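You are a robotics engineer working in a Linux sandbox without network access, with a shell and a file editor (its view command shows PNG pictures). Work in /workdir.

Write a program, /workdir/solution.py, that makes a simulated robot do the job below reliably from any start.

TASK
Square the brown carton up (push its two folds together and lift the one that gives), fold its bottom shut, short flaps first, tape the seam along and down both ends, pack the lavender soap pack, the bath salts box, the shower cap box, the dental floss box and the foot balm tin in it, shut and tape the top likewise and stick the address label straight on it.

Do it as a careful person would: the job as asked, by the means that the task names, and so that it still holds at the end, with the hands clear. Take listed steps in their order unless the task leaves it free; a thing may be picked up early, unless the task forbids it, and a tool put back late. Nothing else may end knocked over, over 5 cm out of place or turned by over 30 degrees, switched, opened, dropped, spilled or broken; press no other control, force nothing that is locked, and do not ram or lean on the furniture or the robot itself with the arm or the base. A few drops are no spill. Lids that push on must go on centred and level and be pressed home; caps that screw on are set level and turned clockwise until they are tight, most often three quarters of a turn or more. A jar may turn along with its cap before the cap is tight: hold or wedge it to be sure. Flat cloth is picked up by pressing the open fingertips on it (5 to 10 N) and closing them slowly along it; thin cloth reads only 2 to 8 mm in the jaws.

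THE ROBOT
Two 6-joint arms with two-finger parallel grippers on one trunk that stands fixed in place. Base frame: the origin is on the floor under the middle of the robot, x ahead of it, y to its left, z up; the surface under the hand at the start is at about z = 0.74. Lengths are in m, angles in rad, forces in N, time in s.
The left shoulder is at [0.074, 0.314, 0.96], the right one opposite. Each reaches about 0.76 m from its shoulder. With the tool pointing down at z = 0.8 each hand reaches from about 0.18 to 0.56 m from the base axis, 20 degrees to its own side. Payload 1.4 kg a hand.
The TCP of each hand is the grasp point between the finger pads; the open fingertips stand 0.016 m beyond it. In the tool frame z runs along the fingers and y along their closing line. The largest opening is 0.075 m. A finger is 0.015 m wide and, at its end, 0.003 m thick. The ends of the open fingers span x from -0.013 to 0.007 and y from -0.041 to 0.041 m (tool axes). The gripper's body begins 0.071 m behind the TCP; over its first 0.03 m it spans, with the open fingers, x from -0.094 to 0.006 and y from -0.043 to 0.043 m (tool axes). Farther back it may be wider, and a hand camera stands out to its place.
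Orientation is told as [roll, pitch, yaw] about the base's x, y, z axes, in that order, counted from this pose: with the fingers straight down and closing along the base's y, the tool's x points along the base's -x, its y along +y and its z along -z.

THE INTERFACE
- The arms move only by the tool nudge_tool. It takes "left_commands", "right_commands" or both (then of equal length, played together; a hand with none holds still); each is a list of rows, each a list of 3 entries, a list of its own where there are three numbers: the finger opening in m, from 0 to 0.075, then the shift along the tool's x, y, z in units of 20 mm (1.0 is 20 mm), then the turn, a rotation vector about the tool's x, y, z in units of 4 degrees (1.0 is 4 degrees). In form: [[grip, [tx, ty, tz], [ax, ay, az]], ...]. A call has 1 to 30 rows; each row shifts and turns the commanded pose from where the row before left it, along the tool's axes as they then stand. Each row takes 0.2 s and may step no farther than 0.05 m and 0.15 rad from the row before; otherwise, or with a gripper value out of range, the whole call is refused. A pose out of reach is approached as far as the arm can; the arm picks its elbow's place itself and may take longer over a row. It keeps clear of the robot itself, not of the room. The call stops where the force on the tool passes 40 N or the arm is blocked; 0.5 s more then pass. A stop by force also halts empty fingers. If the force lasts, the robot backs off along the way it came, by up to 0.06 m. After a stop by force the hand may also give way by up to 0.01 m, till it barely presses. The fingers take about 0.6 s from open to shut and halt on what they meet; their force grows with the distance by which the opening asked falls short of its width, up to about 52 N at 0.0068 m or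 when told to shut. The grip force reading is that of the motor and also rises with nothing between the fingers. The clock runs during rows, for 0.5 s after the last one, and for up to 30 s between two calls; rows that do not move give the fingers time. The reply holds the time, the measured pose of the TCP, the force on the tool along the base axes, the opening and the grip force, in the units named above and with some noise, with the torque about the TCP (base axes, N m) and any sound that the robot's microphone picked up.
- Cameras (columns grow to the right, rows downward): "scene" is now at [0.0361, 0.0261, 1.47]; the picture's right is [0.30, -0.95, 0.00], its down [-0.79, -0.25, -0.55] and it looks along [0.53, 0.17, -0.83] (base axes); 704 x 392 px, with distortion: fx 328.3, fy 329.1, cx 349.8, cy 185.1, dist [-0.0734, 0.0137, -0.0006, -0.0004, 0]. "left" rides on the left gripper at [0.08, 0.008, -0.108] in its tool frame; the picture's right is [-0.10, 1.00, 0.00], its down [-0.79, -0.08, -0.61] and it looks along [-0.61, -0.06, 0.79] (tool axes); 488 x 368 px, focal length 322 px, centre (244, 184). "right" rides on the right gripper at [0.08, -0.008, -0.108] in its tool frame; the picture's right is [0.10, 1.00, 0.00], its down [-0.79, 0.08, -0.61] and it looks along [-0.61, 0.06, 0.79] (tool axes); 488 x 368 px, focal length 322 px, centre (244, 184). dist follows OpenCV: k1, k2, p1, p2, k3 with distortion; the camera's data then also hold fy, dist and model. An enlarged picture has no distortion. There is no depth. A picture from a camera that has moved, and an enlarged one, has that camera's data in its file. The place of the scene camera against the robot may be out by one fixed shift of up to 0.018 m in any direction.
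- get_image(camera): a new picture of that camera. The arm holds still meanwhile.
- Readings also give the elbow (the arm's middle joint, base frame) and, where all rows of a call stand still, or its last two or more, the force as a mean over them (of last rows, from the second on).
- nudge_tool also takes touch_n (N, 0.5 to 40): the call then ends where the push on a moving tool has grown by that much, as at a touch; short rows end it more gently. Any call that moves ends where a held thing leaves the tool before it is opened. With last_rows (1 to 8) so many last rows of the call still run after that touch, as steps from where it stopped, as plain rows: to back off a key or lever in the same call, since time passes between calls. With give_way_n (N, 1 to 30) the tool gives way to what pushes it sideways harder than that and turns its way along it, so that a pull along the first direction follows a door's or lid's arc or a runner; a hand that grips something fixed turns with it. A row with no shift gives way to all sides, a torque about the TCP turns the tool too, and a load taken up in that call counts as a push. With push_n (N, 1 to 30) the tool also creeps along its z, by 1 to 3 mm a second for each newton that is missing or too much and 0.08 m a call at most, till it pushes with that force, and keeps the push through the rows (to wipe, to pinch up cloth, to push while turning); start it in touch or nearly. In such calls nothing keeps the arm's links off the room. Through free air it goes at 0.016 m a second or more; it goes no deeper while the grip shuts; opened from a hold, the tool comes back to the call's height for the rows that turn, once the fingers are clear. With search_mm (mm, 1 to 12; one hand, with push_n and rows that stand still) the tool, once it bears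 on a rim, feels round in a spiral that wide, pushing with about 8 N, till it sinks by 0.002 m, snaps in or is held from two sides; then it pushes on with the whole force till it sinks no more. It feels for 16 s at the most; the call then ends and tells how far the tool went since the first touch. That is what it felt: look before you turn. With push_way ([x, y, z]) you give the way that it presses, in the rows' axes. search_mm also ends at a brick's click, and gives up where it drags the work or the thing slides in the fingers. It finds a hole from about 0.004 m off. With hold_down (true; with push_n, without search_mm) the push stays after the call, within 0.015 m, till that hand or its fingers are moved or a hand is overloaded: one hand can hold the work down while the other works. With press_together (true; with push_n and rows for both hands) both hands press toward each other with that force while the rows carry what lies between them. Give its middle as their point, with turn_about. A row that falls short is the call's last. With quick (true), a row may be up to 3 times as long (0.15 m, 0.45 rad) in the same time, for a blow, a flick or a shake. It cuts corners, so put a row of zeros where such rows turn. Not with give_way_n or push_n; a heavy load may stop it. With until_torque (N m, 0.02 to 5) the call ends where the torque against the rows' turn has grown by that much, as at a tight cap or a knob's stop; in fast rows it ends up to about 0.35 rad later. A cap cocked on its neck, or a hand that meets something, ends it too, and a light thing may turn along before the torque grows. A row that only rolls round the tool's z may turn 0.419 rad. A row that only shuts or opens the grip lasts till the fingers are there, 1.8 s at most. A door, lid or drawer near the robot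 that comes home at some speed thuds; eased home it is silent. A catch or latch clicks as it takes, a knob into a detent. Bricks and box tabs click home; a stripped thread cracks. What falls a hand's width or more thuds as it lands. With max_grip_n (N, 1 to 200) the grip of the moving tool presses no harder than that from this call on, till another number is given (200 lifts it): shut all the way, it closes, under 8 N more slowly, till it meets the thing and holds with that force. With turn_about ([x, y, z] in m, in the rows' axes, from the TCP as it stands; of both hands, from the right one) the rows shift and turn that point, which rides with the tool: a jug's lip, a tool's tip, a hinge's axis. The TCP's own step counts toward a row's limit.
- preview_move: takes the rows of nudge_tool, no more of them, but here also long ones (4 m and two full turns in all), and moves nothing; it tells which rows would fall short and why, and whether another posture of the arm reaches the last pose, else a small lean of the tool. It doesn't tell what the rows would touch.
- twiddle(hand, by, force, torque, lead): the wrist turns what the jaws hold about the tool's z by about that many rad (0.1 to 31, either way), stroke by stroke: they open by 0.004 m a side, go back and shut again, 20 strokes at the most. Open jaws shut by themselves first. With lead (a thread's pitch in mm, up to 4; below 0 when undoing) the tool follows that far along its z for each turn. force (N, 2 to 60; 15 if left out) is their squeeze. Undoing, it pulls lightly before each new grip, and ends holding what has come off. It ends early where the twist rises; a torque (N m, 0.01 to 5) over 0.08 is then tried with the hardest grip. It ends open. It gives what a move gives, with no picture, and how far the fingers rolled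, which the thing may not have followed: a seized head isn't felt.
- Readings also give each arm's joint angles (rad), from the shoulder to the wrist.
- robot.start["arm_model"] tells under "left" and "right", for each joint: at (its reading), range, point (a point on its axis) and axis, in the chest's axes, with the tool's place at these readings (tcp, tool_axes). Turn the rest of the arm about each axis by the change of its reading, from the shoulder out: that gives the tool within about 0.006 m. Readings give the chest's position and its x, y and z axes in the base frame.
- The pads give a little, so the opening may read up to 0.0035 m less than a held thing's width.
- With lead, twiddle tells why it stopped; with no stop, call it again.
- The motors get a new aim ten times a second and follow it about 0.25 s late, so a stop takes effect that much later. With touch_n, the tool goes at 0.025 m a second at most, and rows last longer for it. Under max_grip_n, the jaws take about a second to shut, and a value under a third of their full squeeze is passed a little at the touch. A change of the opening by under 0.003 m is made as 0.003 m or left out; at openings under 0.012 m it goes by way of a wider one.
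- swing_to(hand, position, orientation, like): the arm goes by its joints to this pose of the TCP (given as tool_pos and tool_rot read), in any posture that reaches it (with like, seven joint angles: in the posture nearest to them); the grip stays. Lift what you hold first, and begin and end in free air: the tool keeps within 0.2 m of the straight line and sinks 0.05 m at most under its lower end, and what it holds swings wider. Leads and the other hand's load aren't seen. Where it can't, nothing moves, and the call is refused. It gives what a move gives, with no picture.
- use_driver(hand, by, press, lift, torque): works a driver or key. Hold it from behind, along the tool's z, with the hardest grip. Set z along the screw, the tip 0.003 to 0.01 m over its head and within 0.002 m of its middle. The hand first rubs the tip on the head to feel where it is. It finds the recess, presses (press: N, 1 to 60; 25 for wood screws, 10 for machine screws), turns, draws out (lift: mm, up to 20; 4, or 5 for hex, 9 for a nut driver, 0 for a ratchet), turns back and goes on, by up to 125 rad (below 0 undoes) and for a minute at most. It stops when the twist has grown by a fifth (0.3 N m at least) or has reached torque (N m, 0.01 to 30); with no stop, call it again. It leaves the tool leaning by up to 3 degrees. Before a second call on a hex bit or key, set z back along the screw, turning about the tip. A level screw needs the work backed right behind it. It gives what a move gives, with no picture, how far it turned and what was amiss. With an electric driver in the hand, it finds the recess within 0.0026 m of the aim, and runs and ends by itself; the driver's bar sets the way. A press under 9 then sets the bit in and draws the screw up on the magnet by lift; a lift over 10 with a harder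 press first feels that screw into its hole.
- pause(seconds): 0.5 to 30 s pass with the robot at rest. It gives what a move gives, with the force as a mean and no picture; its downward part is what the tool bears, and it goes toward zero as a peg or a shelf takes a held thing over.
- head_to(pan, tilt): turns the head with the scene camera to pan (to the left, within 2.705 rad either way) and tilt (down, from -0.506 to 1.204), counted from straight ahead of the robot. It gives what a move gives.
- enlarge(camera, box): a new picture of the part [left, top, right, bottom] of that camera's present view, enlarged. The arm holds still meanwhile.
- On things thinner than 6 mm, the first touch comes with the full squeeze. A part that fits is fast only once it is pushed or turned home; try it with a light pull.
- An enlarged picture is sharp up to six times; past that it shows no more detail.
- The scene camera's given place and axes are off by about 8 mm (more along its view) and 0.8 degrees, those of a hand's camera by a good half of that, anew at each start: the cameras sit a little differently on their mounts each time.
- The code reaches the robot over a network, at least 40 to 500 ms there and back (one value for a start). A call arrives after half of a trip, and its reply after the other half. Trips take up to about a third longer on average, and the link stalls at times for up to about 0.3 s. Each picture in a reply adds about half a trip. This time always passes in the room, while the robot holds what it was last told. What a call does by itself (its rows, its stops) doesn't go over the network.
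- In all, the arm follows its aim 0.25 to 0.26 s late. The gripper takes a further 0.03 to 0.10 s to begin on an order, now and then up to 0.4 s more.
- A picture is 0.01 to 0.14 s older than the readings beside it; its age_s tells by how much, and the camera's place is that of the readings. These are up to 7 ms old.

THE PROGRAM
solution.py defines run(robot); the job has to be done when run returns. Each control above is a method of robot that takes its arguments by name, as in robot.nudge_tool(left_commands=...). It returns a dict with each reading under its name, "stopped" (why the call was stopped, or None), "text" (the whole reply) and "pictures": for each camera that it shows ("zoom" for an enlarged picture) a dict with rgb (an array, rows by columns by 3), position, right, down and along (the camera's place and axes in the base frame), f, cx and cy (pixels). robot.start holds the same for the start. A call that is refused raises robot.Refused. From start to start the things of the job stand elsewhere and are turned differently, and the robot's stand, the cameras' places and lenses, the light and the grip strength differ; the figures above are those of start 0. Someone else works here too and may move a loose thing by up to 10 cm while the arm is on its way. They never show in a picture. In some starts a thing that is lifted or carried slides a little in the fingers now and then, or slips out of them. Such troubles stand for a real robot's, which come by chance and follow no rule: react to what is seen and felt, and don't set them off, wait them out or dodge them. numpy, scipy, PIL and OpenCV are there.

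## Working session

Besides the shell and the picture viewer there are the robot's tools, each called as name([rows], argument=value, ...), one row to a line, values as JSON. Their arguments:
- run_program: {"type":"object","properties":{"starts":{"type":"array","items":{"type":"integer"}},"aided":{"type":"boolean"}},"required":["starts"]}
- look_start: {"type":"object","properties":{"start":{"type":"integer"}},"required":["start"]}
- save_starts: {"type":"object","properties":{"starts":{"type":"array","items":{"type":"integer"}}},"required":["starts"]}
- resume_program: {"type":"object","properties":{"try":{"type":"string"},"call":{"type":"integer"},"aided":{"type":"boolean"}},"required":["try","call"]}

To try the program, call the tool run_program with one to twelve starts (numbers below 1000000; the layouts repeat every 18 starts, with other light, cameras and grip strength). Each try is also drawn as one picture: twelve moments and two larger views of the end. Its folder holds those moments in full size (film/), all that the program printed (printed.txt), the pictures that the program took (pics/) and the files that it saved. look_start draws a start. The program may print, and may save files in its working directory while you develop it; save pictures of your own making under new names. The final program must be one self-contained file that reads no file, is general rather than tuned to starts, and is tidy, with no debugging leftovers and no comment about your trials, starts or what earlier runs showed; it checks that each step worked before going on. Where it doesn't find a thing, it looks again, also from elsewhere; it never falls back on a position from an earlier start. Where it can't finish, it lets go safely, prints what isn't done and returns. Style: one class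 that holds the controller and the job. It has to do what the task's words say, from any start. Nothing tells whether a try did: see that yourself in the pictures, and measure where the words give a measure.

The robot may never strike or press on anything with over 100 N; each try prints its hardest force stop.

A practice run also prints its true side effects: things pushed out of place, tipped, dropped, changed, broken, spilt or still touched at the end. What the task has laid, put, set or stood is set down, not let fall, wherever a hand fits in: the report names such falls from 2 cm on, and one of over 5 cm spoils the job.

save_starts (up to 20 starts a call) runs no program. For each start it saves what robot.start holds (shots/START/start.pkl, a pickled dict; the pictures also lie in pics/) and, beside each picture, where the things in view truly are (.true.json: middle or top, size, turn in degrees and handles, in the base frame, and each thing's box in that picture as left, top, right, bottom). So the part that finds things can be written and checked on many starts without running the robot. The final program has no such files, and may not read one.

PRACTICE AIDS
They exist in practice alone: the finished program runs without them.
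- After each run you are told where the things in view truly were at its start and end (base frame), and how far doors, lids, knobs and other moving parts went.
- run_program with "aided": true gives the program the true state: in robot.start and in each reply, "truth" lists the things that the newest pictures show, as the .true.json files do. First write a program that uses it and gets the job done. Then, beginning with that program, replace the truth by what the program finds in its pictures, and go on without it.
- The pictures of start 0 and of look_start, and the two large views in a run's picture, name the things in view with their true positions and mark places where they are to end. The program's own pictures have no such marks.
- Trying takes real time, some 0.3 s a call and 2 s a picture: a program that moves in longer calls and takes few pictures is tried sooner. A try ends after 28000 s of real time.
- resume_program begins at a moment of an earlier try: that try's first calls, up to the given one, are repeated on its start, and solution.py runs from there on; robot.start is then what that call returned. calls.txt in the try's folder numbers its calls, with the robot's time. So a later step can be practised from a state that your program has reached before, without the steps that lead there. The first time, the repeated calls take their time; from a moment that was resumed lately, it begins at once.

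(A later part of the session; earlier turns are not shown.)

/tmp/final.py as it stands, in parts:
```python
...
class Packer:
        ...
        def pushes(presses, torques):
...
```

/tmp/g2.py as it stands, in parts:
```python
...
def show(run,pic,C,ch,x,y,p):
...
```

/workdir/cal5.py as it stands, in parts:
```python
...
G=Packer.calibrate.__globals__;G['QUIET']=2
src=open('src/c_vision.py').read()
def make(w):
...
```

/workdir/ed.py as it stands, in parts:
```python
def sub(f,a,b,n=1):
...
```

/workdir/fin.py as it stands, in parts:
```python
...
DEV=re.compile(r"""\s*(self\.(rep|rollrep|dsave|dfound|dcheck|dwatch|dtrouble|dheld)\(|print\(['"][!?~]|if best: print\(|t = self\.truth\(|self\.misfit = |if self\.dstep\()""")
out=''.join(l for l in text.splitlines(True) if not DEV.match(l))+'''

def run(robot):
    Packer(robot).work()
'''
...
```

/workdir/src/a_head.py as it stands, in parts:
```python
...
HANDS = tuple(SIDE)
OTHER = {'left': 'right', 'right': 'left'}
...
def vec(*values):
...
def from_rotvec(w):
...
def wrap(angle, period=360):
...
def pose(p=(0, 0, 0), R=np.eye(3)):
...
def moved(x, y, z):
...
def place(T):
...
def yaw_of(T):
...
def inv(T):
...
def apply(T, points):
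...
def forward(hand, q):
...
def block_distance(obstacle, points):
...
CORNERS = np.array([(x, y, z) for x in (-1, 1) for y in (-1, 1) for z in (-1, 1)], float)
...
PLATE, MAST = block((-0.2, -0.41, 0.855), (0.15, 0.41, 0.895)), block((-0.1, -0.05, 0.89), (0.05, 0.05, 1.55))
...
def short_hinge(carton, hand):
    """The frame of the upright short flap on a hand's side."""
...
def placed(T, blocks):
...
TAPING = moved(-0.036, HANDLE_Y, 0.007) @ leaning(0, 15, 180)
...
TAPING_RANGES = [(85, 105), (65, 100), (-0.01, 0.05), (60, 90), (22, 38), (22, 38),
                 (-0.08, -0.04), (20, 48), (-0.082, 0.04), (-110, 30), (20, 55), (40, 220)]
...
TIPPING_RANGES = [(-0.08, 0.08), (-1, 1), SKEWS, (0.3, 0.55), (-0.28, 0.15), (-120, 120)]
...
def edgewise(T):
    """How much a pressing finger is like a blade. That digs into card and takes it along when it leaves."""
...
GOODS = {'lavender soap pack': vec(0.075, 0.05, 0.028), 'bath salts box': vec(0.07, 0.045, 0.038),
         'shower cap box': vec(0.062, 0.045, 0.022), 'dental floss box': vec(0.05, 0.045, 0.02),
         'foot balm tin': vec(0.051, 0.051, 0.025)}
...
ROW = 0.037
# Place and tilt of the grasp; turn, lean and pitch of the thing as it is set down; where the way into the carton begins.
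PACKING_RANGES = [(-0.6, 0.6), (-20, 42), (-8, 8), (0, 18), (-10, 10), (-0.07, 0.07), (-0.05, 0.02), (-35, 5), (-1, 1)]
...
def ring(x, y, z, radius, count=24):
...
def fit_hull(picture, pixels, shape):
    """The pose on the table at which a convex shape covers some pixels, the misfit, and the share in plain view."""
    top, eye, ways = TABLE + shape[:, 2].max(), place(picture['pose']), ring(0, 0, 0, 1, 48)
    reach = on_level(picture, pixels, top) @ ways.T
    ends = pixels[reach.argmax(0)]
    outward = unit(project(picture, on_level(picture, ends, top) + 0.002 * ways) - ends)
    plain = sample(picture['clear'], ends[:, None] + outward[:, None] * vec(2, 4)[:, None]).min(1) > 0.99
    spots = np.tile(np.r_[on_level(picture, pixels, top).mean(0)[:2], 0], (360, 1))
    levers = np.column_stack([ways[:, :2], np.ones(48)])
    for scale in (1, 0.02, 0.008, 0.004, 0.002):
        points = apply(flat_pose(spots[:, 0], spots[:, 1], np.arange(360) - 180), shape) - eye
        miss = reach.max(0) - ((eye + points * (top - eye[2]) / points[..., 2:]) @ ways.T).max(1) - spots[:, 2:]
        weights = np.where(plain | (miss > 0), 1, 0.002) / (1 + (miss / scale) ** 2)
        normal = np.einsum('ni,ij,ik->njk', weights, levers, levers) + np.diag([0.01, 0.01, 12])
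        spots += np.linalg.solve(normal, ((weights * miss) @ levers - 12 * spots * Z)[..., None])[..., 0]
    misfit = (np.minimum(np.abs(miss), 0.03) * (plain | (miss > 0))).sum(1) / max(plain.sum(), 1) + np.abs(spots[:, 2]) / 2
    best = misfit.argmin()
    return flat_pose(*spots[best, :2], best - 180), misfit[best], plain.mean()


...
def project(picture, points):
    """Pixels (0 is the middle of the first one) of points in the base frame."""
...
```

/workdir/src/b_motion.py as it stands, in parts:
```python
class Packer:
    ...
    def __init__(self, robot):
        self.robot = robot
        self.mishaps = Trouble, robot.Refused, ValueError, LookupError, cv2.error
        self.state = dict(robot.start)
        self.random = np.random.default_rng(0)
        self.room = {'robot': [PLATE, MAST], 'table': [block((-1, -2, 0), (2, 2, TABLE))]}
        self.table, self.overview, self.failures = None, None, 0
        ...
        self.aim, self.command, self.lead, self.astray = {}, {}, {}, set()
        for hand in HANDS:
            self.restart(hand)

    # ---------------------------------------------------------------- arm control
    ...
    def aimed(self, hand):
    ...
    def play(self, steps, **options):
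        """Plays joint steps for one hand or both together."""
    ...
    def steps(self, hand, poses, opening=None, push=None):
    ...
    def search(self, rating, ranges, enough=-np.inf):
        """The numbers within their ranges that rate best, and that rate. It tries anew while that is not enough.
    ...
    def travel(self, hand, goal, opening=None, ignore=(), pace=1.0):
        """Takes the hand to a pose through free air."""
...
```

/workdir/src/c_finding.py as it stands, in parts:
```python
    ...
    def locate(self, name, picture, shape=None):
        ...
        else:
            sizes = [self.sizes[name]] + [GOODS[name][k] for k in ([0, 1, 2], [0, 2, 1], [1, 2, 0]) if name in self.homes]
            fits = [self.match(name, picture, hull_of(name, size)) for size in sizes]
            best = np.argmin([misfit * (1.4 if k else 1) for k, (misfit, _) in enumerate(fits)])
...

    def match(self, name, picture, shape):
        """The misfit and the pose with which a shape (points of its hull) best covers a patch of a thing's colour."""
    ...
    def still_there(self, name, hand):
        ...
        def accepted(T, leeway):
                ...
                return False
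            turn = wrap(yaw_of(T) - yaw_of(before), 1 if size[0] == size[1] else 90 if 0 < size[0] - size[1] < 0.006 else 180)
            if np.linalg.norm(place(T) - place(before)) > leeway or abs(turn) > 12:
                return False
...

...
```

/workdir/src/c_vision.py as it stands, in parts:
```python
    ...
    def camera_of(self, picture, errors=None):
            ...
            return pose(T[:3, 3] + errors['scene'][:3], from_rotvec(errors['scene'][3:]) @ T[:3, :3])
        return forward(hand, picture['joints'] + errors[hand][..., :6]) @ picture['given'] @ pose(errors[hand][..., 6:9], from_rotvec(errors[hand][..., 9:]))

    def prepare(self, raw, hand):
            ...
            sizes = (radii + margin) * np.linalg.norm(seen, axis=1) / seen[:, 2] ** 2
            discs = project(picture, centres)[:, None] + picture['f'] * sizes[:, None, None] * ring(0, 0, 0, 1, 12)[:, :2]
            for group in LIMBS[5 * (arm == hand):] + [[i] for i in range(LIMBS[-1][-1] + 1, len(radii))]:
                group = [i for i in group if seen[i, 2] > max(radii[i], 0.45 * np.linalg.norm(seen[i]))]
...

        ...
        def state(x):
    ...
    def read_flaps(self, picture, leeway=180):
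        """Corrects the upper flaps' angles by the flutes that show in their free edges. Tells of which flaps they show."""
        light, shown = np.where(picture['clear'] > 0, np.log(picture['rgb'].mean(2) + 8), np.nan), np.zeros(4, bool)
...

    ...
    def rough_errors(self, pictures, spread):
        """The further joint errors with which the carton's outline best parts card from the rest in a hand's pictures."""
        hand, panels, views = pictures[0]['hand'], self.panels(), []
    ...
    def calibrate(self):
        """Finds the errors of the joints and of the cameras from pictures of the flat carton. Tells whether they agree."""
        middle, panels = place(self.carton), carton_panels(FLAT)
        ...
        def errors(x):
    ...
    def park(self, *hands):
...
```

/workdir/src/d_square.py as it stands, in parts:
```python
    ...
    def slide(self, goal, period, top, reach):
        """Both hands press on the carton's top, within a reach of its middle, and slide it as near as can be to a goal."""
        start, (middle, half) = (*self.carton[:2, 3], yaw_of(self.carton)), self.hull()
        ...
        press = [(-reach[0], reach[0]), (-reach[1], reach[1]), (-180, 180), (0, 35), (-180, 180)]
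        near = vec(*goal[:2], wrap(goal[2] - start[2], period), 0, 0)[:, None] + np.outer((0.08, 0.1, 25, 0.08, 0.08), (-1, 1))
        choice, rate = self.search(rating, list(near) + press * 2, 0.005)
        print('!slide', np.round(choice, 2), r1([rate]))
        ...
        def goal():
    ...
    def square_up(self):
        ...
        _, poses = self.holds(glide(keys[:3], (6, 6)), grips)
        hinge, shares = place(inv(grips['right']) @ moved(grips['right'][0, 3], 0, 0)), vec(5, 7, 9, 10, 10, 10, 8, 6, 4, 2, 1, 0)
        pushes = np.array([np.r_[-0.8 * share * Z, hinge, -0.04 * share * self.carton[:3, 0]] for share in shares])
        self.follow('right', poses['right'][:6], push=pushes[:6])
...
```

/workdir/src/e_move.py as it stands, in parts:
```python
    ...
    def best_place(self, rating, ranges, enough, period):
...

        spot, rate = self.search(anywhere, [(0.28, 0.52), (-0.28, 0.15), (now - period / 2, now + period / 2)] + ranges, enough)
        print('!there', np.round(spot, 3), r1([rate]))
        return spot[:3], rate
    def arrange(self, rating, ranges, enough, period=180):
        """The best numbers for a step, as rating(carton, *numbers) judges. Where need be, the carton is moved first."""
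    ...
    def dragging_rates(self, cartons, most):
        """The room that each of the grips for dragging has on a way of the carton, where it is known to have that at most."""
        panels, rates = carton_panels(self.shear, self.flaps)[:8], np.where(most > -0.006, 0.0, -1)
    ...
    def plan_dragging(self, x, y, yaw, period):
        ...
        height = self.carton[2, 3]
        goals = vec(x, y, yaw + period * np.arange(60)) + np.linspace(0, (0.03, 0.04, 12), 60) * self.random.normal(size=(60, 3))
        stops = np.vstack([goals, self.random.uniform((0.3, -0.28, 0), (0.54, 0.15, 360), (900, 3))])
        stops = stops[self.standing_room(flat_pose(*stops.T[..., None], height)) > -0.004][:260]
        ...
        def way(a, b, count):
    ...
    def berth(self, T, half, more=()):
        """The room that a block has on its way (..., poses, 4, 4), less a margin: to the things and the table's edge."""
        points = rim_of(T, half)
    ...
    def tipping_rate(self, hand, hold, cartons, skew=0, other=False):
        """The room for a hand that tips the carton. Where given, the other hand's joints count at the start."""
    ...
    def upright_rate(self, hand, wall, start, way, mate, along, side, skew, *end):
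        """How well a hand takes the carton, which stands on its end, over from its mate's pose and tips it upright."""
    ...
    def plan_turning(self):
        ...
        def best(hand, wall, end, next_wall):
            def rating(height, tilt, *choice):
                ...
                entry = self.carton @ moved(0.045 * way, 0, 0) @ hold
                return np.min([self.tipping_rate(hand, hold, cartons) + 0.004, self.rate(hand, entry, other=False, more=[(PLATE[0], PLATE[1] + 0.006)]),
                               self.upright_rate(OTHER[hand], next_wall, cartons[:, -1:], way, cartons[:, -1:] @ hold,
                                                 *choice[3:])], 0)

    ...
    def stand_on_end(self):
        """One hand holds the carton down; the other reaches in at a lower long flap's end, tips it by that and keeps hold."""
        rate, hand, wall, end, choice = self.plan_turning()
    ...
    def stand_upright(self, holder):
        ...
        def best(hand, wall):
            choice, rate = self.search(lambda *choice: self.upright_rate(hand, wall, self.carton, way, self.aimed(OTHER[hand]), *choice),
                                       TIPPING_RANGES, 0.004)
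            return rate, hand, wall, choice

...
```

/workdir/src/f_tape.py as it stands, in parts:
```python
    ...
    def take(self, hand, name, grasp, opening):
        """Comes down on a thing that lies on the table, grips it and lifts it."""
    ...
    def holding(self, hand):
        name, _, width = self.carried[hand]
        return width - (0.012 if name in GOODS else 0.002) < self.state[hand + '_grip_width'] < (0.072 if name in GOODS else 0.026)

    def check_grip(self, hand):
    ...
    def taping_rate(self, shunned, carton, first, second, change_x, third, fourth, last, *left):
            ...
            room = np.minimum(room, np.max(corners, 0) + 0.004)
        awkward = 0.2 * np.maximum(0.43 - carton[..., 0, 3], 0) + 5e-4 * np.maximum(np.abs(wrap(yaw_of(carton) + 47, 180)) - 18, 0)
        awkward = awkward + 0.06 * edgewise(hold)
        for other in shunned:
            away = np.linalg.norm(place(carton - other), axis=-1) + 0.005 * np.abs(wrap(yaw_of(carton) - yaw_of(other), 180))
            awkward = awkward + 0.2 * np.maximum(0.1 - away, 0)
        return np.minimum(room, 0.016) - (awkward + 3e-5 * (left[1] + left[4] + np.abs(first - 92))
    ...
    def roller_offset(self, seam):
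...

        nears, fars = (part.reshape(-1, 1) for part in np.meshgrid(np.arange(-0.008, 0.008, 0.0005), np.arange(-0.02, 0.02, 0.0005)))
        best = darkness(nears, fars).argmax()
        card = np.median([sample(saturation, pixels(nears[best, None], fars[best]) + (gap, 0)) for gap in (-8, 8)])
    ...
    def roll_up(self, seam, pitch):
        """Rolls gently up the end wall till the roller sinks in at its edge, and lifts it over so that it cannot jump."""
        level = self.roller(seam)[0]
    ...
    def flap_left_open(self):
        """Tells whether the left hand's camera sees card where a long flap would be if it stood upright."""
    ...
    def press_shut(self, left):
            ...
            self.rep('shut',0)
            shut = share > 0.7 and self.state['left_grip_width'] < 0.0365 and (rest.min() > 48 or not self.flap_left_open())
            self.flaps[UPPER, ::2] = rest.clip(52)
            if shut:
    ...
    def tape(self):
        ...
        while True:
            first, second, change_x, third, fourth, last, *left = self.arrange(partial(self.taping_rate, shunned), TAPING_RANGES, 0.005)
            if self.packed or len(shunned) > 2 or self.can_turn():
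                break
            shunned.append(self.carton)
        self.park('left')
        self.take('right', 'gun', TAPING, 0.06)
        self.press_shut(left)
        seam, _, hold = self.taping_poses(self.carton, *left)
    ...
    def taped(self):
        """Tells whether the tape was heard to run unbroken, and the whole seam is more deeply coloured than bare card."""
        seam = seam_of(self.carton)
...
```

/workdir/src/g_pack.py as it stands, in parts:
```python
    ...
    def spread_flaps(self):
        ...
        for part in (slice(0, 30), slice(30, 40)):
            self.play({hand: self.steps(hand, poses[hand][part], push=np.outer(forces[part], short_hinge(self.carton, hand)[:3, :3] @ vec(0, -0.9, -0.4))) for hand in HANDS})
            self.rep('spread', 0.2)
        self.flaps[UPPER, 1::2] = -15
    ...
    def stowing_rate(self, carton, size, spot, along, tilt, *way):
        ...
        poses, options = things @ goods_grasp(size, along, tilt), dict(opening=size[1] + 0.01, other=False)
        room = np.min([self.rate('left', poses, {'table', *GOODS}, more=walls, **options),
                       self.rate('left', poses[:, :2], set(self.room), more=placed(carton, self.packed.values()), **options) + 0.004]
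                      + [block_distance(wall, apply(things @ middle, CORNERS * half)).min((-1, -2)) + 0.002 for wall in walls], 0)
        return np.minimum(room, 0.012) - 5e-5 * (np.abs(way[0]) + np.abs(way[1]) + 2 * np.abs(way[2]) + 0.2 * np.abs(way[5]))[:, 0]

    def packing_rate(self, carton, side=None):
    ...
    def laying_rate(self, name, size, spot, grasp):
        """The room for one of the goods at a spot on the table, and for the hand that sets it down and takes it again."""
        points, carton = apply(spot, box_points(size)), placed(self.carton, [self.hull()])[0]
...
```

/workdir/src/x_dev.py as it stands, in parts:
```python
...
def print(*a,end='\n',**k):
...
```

```bash
cd /workdir && cp -r src /tmp/src_before_wrap && cat > /tmp/p.py <<'E'
from ed import *
for f,a,b in [
('a_head.py',"# Place and tilt of the grasp; turn, lean and pitch of the thing as it is set down; where the way into the carton begins.","# Place and tilt of the grasp; turn, lean and pitch of the thing as it is set down; where its way in begins."),
('c_vision.py',"Corrects the upper flaps' angles by the flutes that show in their free edges. Tells of which flaps they show.","Corrects the upper flaps' angles by the flutes in their free edges. Tells which flaps show them."),
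('c_vision.py',"The further joint errors with which the carton's outline best parts card from the rest in a hand's pictures.","The further joint errors with which the carton's outline best bounds the card in a hand's pictures."),
('c_vision.py',"Finds the errors of the joints and of the cameras from pictures of the flat carton. Tells whether they agree.","Finds the errors of joints and cameras from pictures of the flat carton. Tells whether these agree."),
('d_square.py',"Both hands press on the carton's top, within a reach of its middle, and slide it as near as can be to a goal.","Both hands press on the carton's top, within a reach of its middle, and slide it toward a goal."),
('e_move.py',"The room that each of the grips for dragging has on a way of the carton, where it is known to have that at most.","The room that each grip for dragging has on a way of the carton, given the most that it can have."),
('e_move.py',"The room that a block has on its way (..., poses, 4, 4), less a margin: to the things and the table's edge.","The room of a block on its way (..., poses, 4, 4), less a margin: to the things and the table's edge."),
('e_move.py',"One hand holds the carton down; the other reaches in at a lower long flap's end, tips it by that and keeps hold.","One hand holds the carton down; the other grips a lower long flap's end, tips the carton and keeps hold."),
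('f_tape.py',"Rolls gently up the end wall till the roller sinks in at its edge, and lifts it over so that it cannot jump.","Rolls gently up the end wall till the roller sinks in at its edge, and lifts it over lest it jump."),
('f_tape.py',"Tells whether the tape was heard to run unbroken, and the whole seam is more deeply coloured than bare card.","Tells whether the tape was heard to run unbroken, and the whole seam is deeper in colour than bare card."),
('g_pack.py',"The room for one of the goods at a spot on the table, and for the hand that sets it down and takes it again.","The room for one of the goods at a spot on the table, and for the hand that lays and takes it there."),
('a_head.py',"    misfit = (np.minimum(np.abs(miss), 0.03) * (plain | (miss > 0))).sum(1) / max(plain.sum(), 1) + np.abs(spots[:, 2]) / 2\n","    misfit = (np.minimum(np.abs(miss), 0.03) * (plain | (miss > 0))).sum(1) / max(plain.sum(), 1)\n    misfit += np.abs(spots[:, 2]) / 2\n"),
('c_vision.py',"        return forward(hand, picture['joints'] + errors[hand][..., :6]) @ picture['given'] @ pose(errors[hand][..., 6:9], from_rotvec(errors[hand][..., 9:]))\n","        joints, shift, turn = np.split(errors[hand], (6, 9), -1)\n        return forward(hand, picture['joints'] + joints) @ picture['given'] @ pose(shift, from_rotvec(turn))\n"),
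('c_vision.py',"            discs = project(picture, centres)[:, None] + picture['f'] * sizes[:, None, None] * ring(0, 0, 0, 1, 12)[:, :2]\n","            rims = picture['f'] * sizes[:, None, None] * ring(0, 0, 0, 1, 12)[:, :2]\n            discs = project(picture, centres)[:, None] + rims\n"),
('c_finding.py',"            turn = wrap(yaw_of(T) - yaw_of(before), 1 if size[0] == size[1] else 90 if 0 < size[0] - size[1] < 0.006 else 180)\n","            period = 1 if size[0] == size[1] else 90 if 0 < size[0] - size[1] < 0.006 else 180\n            turn = wrap(yaw_of(T) - yaw_of(before), period)\n"),
('c_finding.py',"            sizes = [self.sizes[name]] + [GOODS[name][k] for k in ([0, 1, 2], [0, 2, 1], [1, 2, 0]) if name in self.homes]\n","            faces = ([0, 1, 2], [0, 2, 1], [1, 2, 0]) if name in self.homes else ()\n            sizes = [self.sizes[name]] + [GOODS[name][face] for face in faces]\n"),
('d_square.py',"        near = vec(*goal[:2], wrap(goal[2] - start[2], period), 0, 0)[:, None] + np.outer((0.08, 0.1, 25, 0.08, 0.08), (-1, 1))\n","        leeway = np.outer((0.08, 0.1, 25, 0.08, 0.08), (-1, 1))\n        near = vec(*goal[:2], wrap(goal[2] - start[2], period), 0, 0)[:, None] + leeway\n"),
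('d_square.py',"        hinge, shares = place(inv(grips['right']) @ moved(grips['right'][0, 3], 0, 0)), vec(5, 7, 9, 10, 10, 10, 8, 6, 4, 2, 1, 0)\n","        hinge = place(inv(grips['right']) @ moved(grips['right'][0, 3], 0, 0))\n        shares = vec(5, 7, 9, 10, 10, 10, 8, 6, 4, 2, 1, 0)\n"),
('e_move.py',"        spot, rate = self.search(anywhere, [(0.28, 0.52), (-0.28, 0.15), (now - period / 2, now + period / 2)] + ranges, enough)\n","        places = [(0.28, 0.52), (-0.28, 0.15), (now - period / 2, now + period / 2)]\n        spot, rate = self.search(anywhere, places + ranges, enough)\n"),
('e_move.py',"        goals = vec(x, y, yaw + period * np.arange(60)) + np.linspace(0, (0.03, 0.04, 12), 60) * self.random.normal(size=(60, 3))\n","        scatter = np.linspace(0, (0.03, 0.04, 12), 60) * self.random.normal(size=(60, 3))\n        goals = vec(x, y, yaw + period * np.arange(60)) + scatter\n"),
('e_move.py',"""                return np.min([self.tipping_rate(hand, hold, cartons) + 0.004, self.rate(hand, entry, other=False, more=[(PLATE[0], PLATE[1] + 0.006)]),
""","""                return np.min([self.tipping_rate(hand, hold, cartons) + 0.004,
                               self.rate(hand, entry, other=False, more=[(PLATE[0], PLATE[1] + 0.006)]),
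"""),
('e_move.py',"""            choice, rate = self.search(lambda *choice: self.upright_rate(hand, wall, self.carton, way, self.aimed(OTHER[hand]), *choice),
                                       TIPPING_RANGES, 0.004)
""","""            rating = partial(self.upright_rate, hand, wall, self.carton, way, self.aimed(OTHER[hand]))
            choice, rate = self.search(rating, TIPPING_RANGES, 0.004)
"""),
('f_tape.py',"        return width - (0.012 if name in GOODS else 0.002) < self.state[hand + '_grip_width'] < (0.072 if name in GOODS else 0.026)\n","        least, most = (width - 0.012, 0.072) if name in GOODS else (width - 0.002, 0.026)\n        return least < self.state[hand + '_grip_width'] < most\n"),
('f_tape.py',"""        awkward = 0.2 * np.maximum(0.43 - carton[..., 0, 3], 0) + 5e-4 * np.maximum(np.abs(wrap(yaw_of(carton) + 47, 180)) - 18, 0)
        awkward = awkward + 0.06 * edgewise(hold)
""","""        askew = np.maximum(np.abs(wrap(yaw_of(carton) + 47, 180)) - 18, 0)
        awkward = 0.2 * np.maximum(0.43 - carton[..., 0, 3], 0) + 5e-4 * askew + 0.06 * edgewise(hold)
"""),
('f_tape.py',"""            away = np.linalg.norm(place(carton - other), axis=-1) + 0.005 * np.abs(wrap(yaw_of(carton) - yaw_of(other), 180))
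""","""            turn = np.abs(wrap(yaw_of(carton) - yaw_of(other), 180))
            away = np.linalg.norm(place(carton - other), axis=-1) + 0.005 * turn
"""),
('f_tape.py',"""        nears, fars = (part.reshape(-1, 1) for part in np.meshgrid(np.arange(-0.008, 0.008, 0.0005), np.arange(-0.02, 0.02, 0.0005)))
""","""        grid = np.meshgrid(np.arange(-0.008, 0.008, 0.0005), np.arange(-0.02, 0.02, 0.0005))
        nears, fars = (part.reshape(-1, 1) for part in grid)
"""),
('f_tape.py',"""            shut = share > 0.7 and self.state['left_grip_width'] < 0.0365 and (rest.min() > 48 or not self.flap_left_open())
""","""            shut = (share > 0.7 and self.state['left_grip_width'] < 0.0365
                    and (rest.min() > 48 or not self.flap_left_open()))
"""),
('f_tape.py',"""            first, second, change_x, third, fourth, last, *left = self.arrange(partial(self.taping_rate, shunned), TAPING_RANGES, 0.005)
""","""            choice = self.arrange(partial(self.taping_rate, shunned), TAPING_RANGES, 0.005)
"""),
('f_tape.py',"""        self.park('left')
        self.take('right', 'gun', TAPING, 0.06)
""","""        first, second, change_x, third, fourth, last, *left = choice
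        self.park('left')
        self.take('right', 'gun', TAPING, 0.06)
"""),
('g_pack.py',"""            self.play({hand: self.steps(hand, poses[hand][part], push=np.outer(forces[part], short_hinge(self.carton, hand)[:3, :3] @ vec(0, -0.9, -0.4))) for hand in HANDS})
""","""            self.play({hand: self.steps(hand, poses[hand][part], push=pushes[hand][part]) for hand in HANDS})
"""),
('g_pack.py',"""        for hand in HANDS:
            self.travel(hand, poses[hand][-1], 0)
""","""        pushes = {hand: np.outer(forces, short_hinge(self.carton, hand)[:3, :3] @ vec(0, -0.9, -0.4)) for hand in HANDS}
        for hand in HANDS:
            self.travel(hand, poses[hand][-1], 0)
"""),
('g_pack.py',"""        return np.minimum(room, 0.012) - 5e-5 * (np.abs(way[0]) + np.abs(way[1]) + 2 * np.abs(way[2]) + 0.2 * np.abs(way[5]))[:, 0]
""","""        askew = np.abs(way[0]) + np.abs(way[1]) + 2 * np.abs(way[2]) + 0.2 * np.abs(way[5])
        return np.minimum(room, 0.012) - 5e-5 * askew[:, 0]
"""),
('g_pack.py',"""        room = np.min([self.rate('left', poses, {'table', *GOODS}, more=walls, **options),
                       self.rate('left', poses[:, :2], set(self.room), more=placed(carton, self.packed.values()), **options) + 0.004]
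                      + [block_distance(wall, apply(things @ middle, CORNERS * half)).min((-1, -2)) + 0.002 for wall in walls], 0)
""","""        corners, packed = apply(things @ middle, CORNERS * half), placed(carton, self.packed.values())
        room = np.min([self.rate('left', poses, {'table', *GOODS}, more=walls, **options),
                       self.rate('left', poses[:, :2], set(self.room), more=packed, **options) + 0.004]
                      + [block_distance(wall, corners).min((-1, -2)) + 0.002 for wall in walls], 0)
"""),
]: sub(f,a,b)
E
PYTHONPATH=. python3 /tmp/p.py; cat > wrapl.py <<'E'
"wraps long lines of src at the outermost bracket level that fits"
import re,glob,ast,tokenize,io
exec(open('/workdir/fin.py').read().split("out=''")[0])
def once(src):
    L=src.split('\n');stack=[];cands={}
    toks=list(tokenize.generate_tokens(io.StringIO(src).readline))
    for k,t in enumerate(toks):
        if t.type==tokenize.OP and t.string in '([{':
            nxt=toks[k+1];stack.append(t.end[1] if nxt.type!=tokenize.NL else None)
        elif t.type==tokenize.OP and t.string in ')]}': stack.pop()
        elif stack and stack[-1] is not None:
            if t.string==',' and toks[k+1].type!=tokenize.NL: cands.setdefault(t.end[0],[]).append((len(stack),0,t.end[1],stack[-1]))
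            elif t.string=='for' and L[t.start[0]-1][:t.start[1]].strip(): cands.setdefault(t.end[0],[]).append((len(stack),-1,t.start[1],stack[-1]))
    for i,l in enumerate(L):
        if len(l)>120 and not DEV.match(l):
            ok=[c for c in cands.get(i+1,[]) if len(l[:c[2]].rstrip())<=120 and c[3]+len(l[c[2]:].lstrip())<=120]
            if ok:
                d,_,col,ind=min(ok,key=lambda c:(c[0],c[1],-c[2] if len(l)-c[2]>12 else 0))
                L[i:i+1]=[l[:col].rstrip(),' '*ind+l[col:].lstrip()];return '\n'.join(L),L[i:i+3]
    return src,None
for f in sorted(glob.glob('/workdir/src/[a-w]_*.py')):
    pre='' if f.endswith(('a_head.py','b_motion.py')) else 'class A:\n'
    s=s0=pre+open(f).read()
    while True:
        s,ch=once(s)
        if not ch: break
        print(*ch[:2+ch[1].rstrip().endswith(',')],sep='\n')
    assert ast.dump(ast.parse(s))==ast.dump(ast.parse(s0));open(f,'w').write(s[len(pre):])
    [print('LONG',f,l) for l in s.split('\n') if len(l)>120 and not DEV.match(l)]
E
python3 wrapl.py
```

```text
        points, outward, kinds = np.hstack([np.broadcast_arrays(np.linspace(a, b, count),
                                                                1j * (a - b) / abs(a - b), kind)
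            return plan[(*(np.clip(part, 0, 479).astype(int) for part in (cells.real, cells.imag)),
                         kinds.real.astype(int))]
        frame, rate = max((self.search(rating, np.c_[one - leeway, one + leeway]) for one in likely),
                          key=lambda fit: fit[1])
            points = apply(self.carton @ flap_frame(self.shear, wall, trials),
                           vec(np.arange(-half, half, 0.001), 0, FLAP))
            points = np.array([apply(panels[number][0], point) for number, point in zip(numbers, points)]).reshape(-1,
                                                                                                                   3)
            self.errors[hand] + np.r_[self.rough_errors([p for p in pictures if p['hand'] == hand], ARM_ERRORS[:6]),
                                      np.zeros(6)]
            poses = {hand: raised(joined(way, way[:, -1:]), vec(0.04, 0, 0, 0, 0, 0, 0.04))
                     for hand, way in poses.items()}
            room = self.rate('right', self.pinch(along, side, skew, roll * vec(0, 0.5, 1)), push=-PINCH_PRESS * Z,
                             opening=OPEN)
        self.play({hand: self.steps(hand, self.aimed(hand) @ moved(0, 0, np.linspace(-0.01, -0.05, 5)))
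                   for hand in HANDS})
        ways = {hand: raised(folder(carton, hand, angles, *tilts[2 * i:2 * i + 2], 0.025 * np.eye(6)[0])[1],
                             0.03 * np.eye(6)[0])
        room = np.minimum(self.rate('left', ways['left'], opening=FOLD_OPENING,
                                    other=inverse('right', ways['right'])[0],
                                    more=around),
        centres = apply(self.flap_hold(wall, along, side, skew) @ off_flap(skew, vec(0, 0.017, 0.034, 0.05)),
                        balls[:, :3])
                                       self.rate(hand, poses[some, -1:] @ off_flap(DRAG_GRIPS[some, 2:]), (),
                                                 opening=0.036, other=False))
        keys = [(x, y, 0, 0, 0)] * 2 + [((x + end_x) / 2, (y + end_y) / 2, turn / 2, 45, 0.012),
                                        (end_x, end_y, turn, 90, 0)]
            rooms.append(self.rate(hand, joined(poses[:, :1], poses[:, :1], ends[:, :1]), (), opening=0.036,
                                   other=other))
        room = self.tipping_rate(hand, self.flap_hold(wall, along, side, skew), cartons, skew,
                                 inverse(OTHER[hand], mates)[0])
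        self.play({hand: self.steps(hand, [self.carton @ hold]),
                   mate: self.steps(mate, [self.aimed(mate)], push=-HOLD_DOWN * Z)})
            self.survey([self.scene_picture(place(self.carton), 0.24)], (0.012, 0.012, 0), (1, 1, 5), 0,
                        [[3, 8] * 2, [0] * 4],
                        (30, 20, 12, 6, 3, 3))
                                             (-0.08, 0.012, fourth), (-0.1135, 0.012, fourth),
                                             (-ROLLED, -LAST_TAIL, last),
                                             (-ROLLED - 0.015, -LAST_TAIL, CUTTING)]
                       self.rate('right', gun[:, 7:9], push=roller_push(seam, vec(-2, ALONG_WALL), vec(-ALONG_TOP, -2)),
                                 other=False,
                                 **options)], 0)
        room = np.minimum(room,
                          ball_gap(arm[..., 3:12, :], radii[3:12], handle, GUN_BALLS[:1, 3]).min(-1) - HANDLE_ROOM)
            corners = [self.corner_rate('right', carton @ spun(Y, 180), wall, end) for wall in (FRONT, BACK)
                       for end in (-1, 1)]
                steps['left'] = self.steps('left', [self.aimed('left')] * 3,
                                           push=counter_push(seam, values[:, 3], self.bearing))
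            self.sounds += [(sound, *self.roller(seam)[::2])
                            for sound in ('rip', 'snap') if sound in self.state['text']]
            options = dict(ignore=(), opening=0,
                           more=placed(carton, carton_panels(90.0, [[0, angles] * 2, [0] * 4])[4:8]))
        inward, heights = glide([(start, 0.1), (start, height), (end, height), (end, height), (start, height),
                                 (start, 0.1)],
                                (5, 10, 15, 6, 4))
            walls += placed(carton,
                            [block((-half, -0.06, -0.05), (half, 0, HINGE[wall % 2]), wall_frame(self.shear, wall)),
                                     block((-half, -0.06, 0), (half, CARD / 2, FLAP), flap)])
        return self.rate('left', around(thing @ grasp), ('table', name), opening=opening, other=False,
                         more=self.panels()[:8])
            return spun(Z, 180 * (turn > 0)) @ moved(0, -size[2] / 2,
                                                     size[0] / 2) @ pose(R=np.column_stack([-Z, -X, Y]))
        self.arrange(lambda carton, spare: self.packing_rate(carton + 0 * spare[..., None, None], side),
                     [(0, 1)], 0.004,
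                     360 if side else 180)
                       self.rate('right', joined(way, way[:, 1:] @ moved(0, 0, -0.044)), opening=0.008, other=False,
                                 more=box)], 0)
                 *((f'packing the {name}', self.pack, name) for row in ROWS for name in row),
                 *self.shutting('top', 138),
                 ('laying the label on', self.stick_label), ('pressing the label', self.press_label),
```

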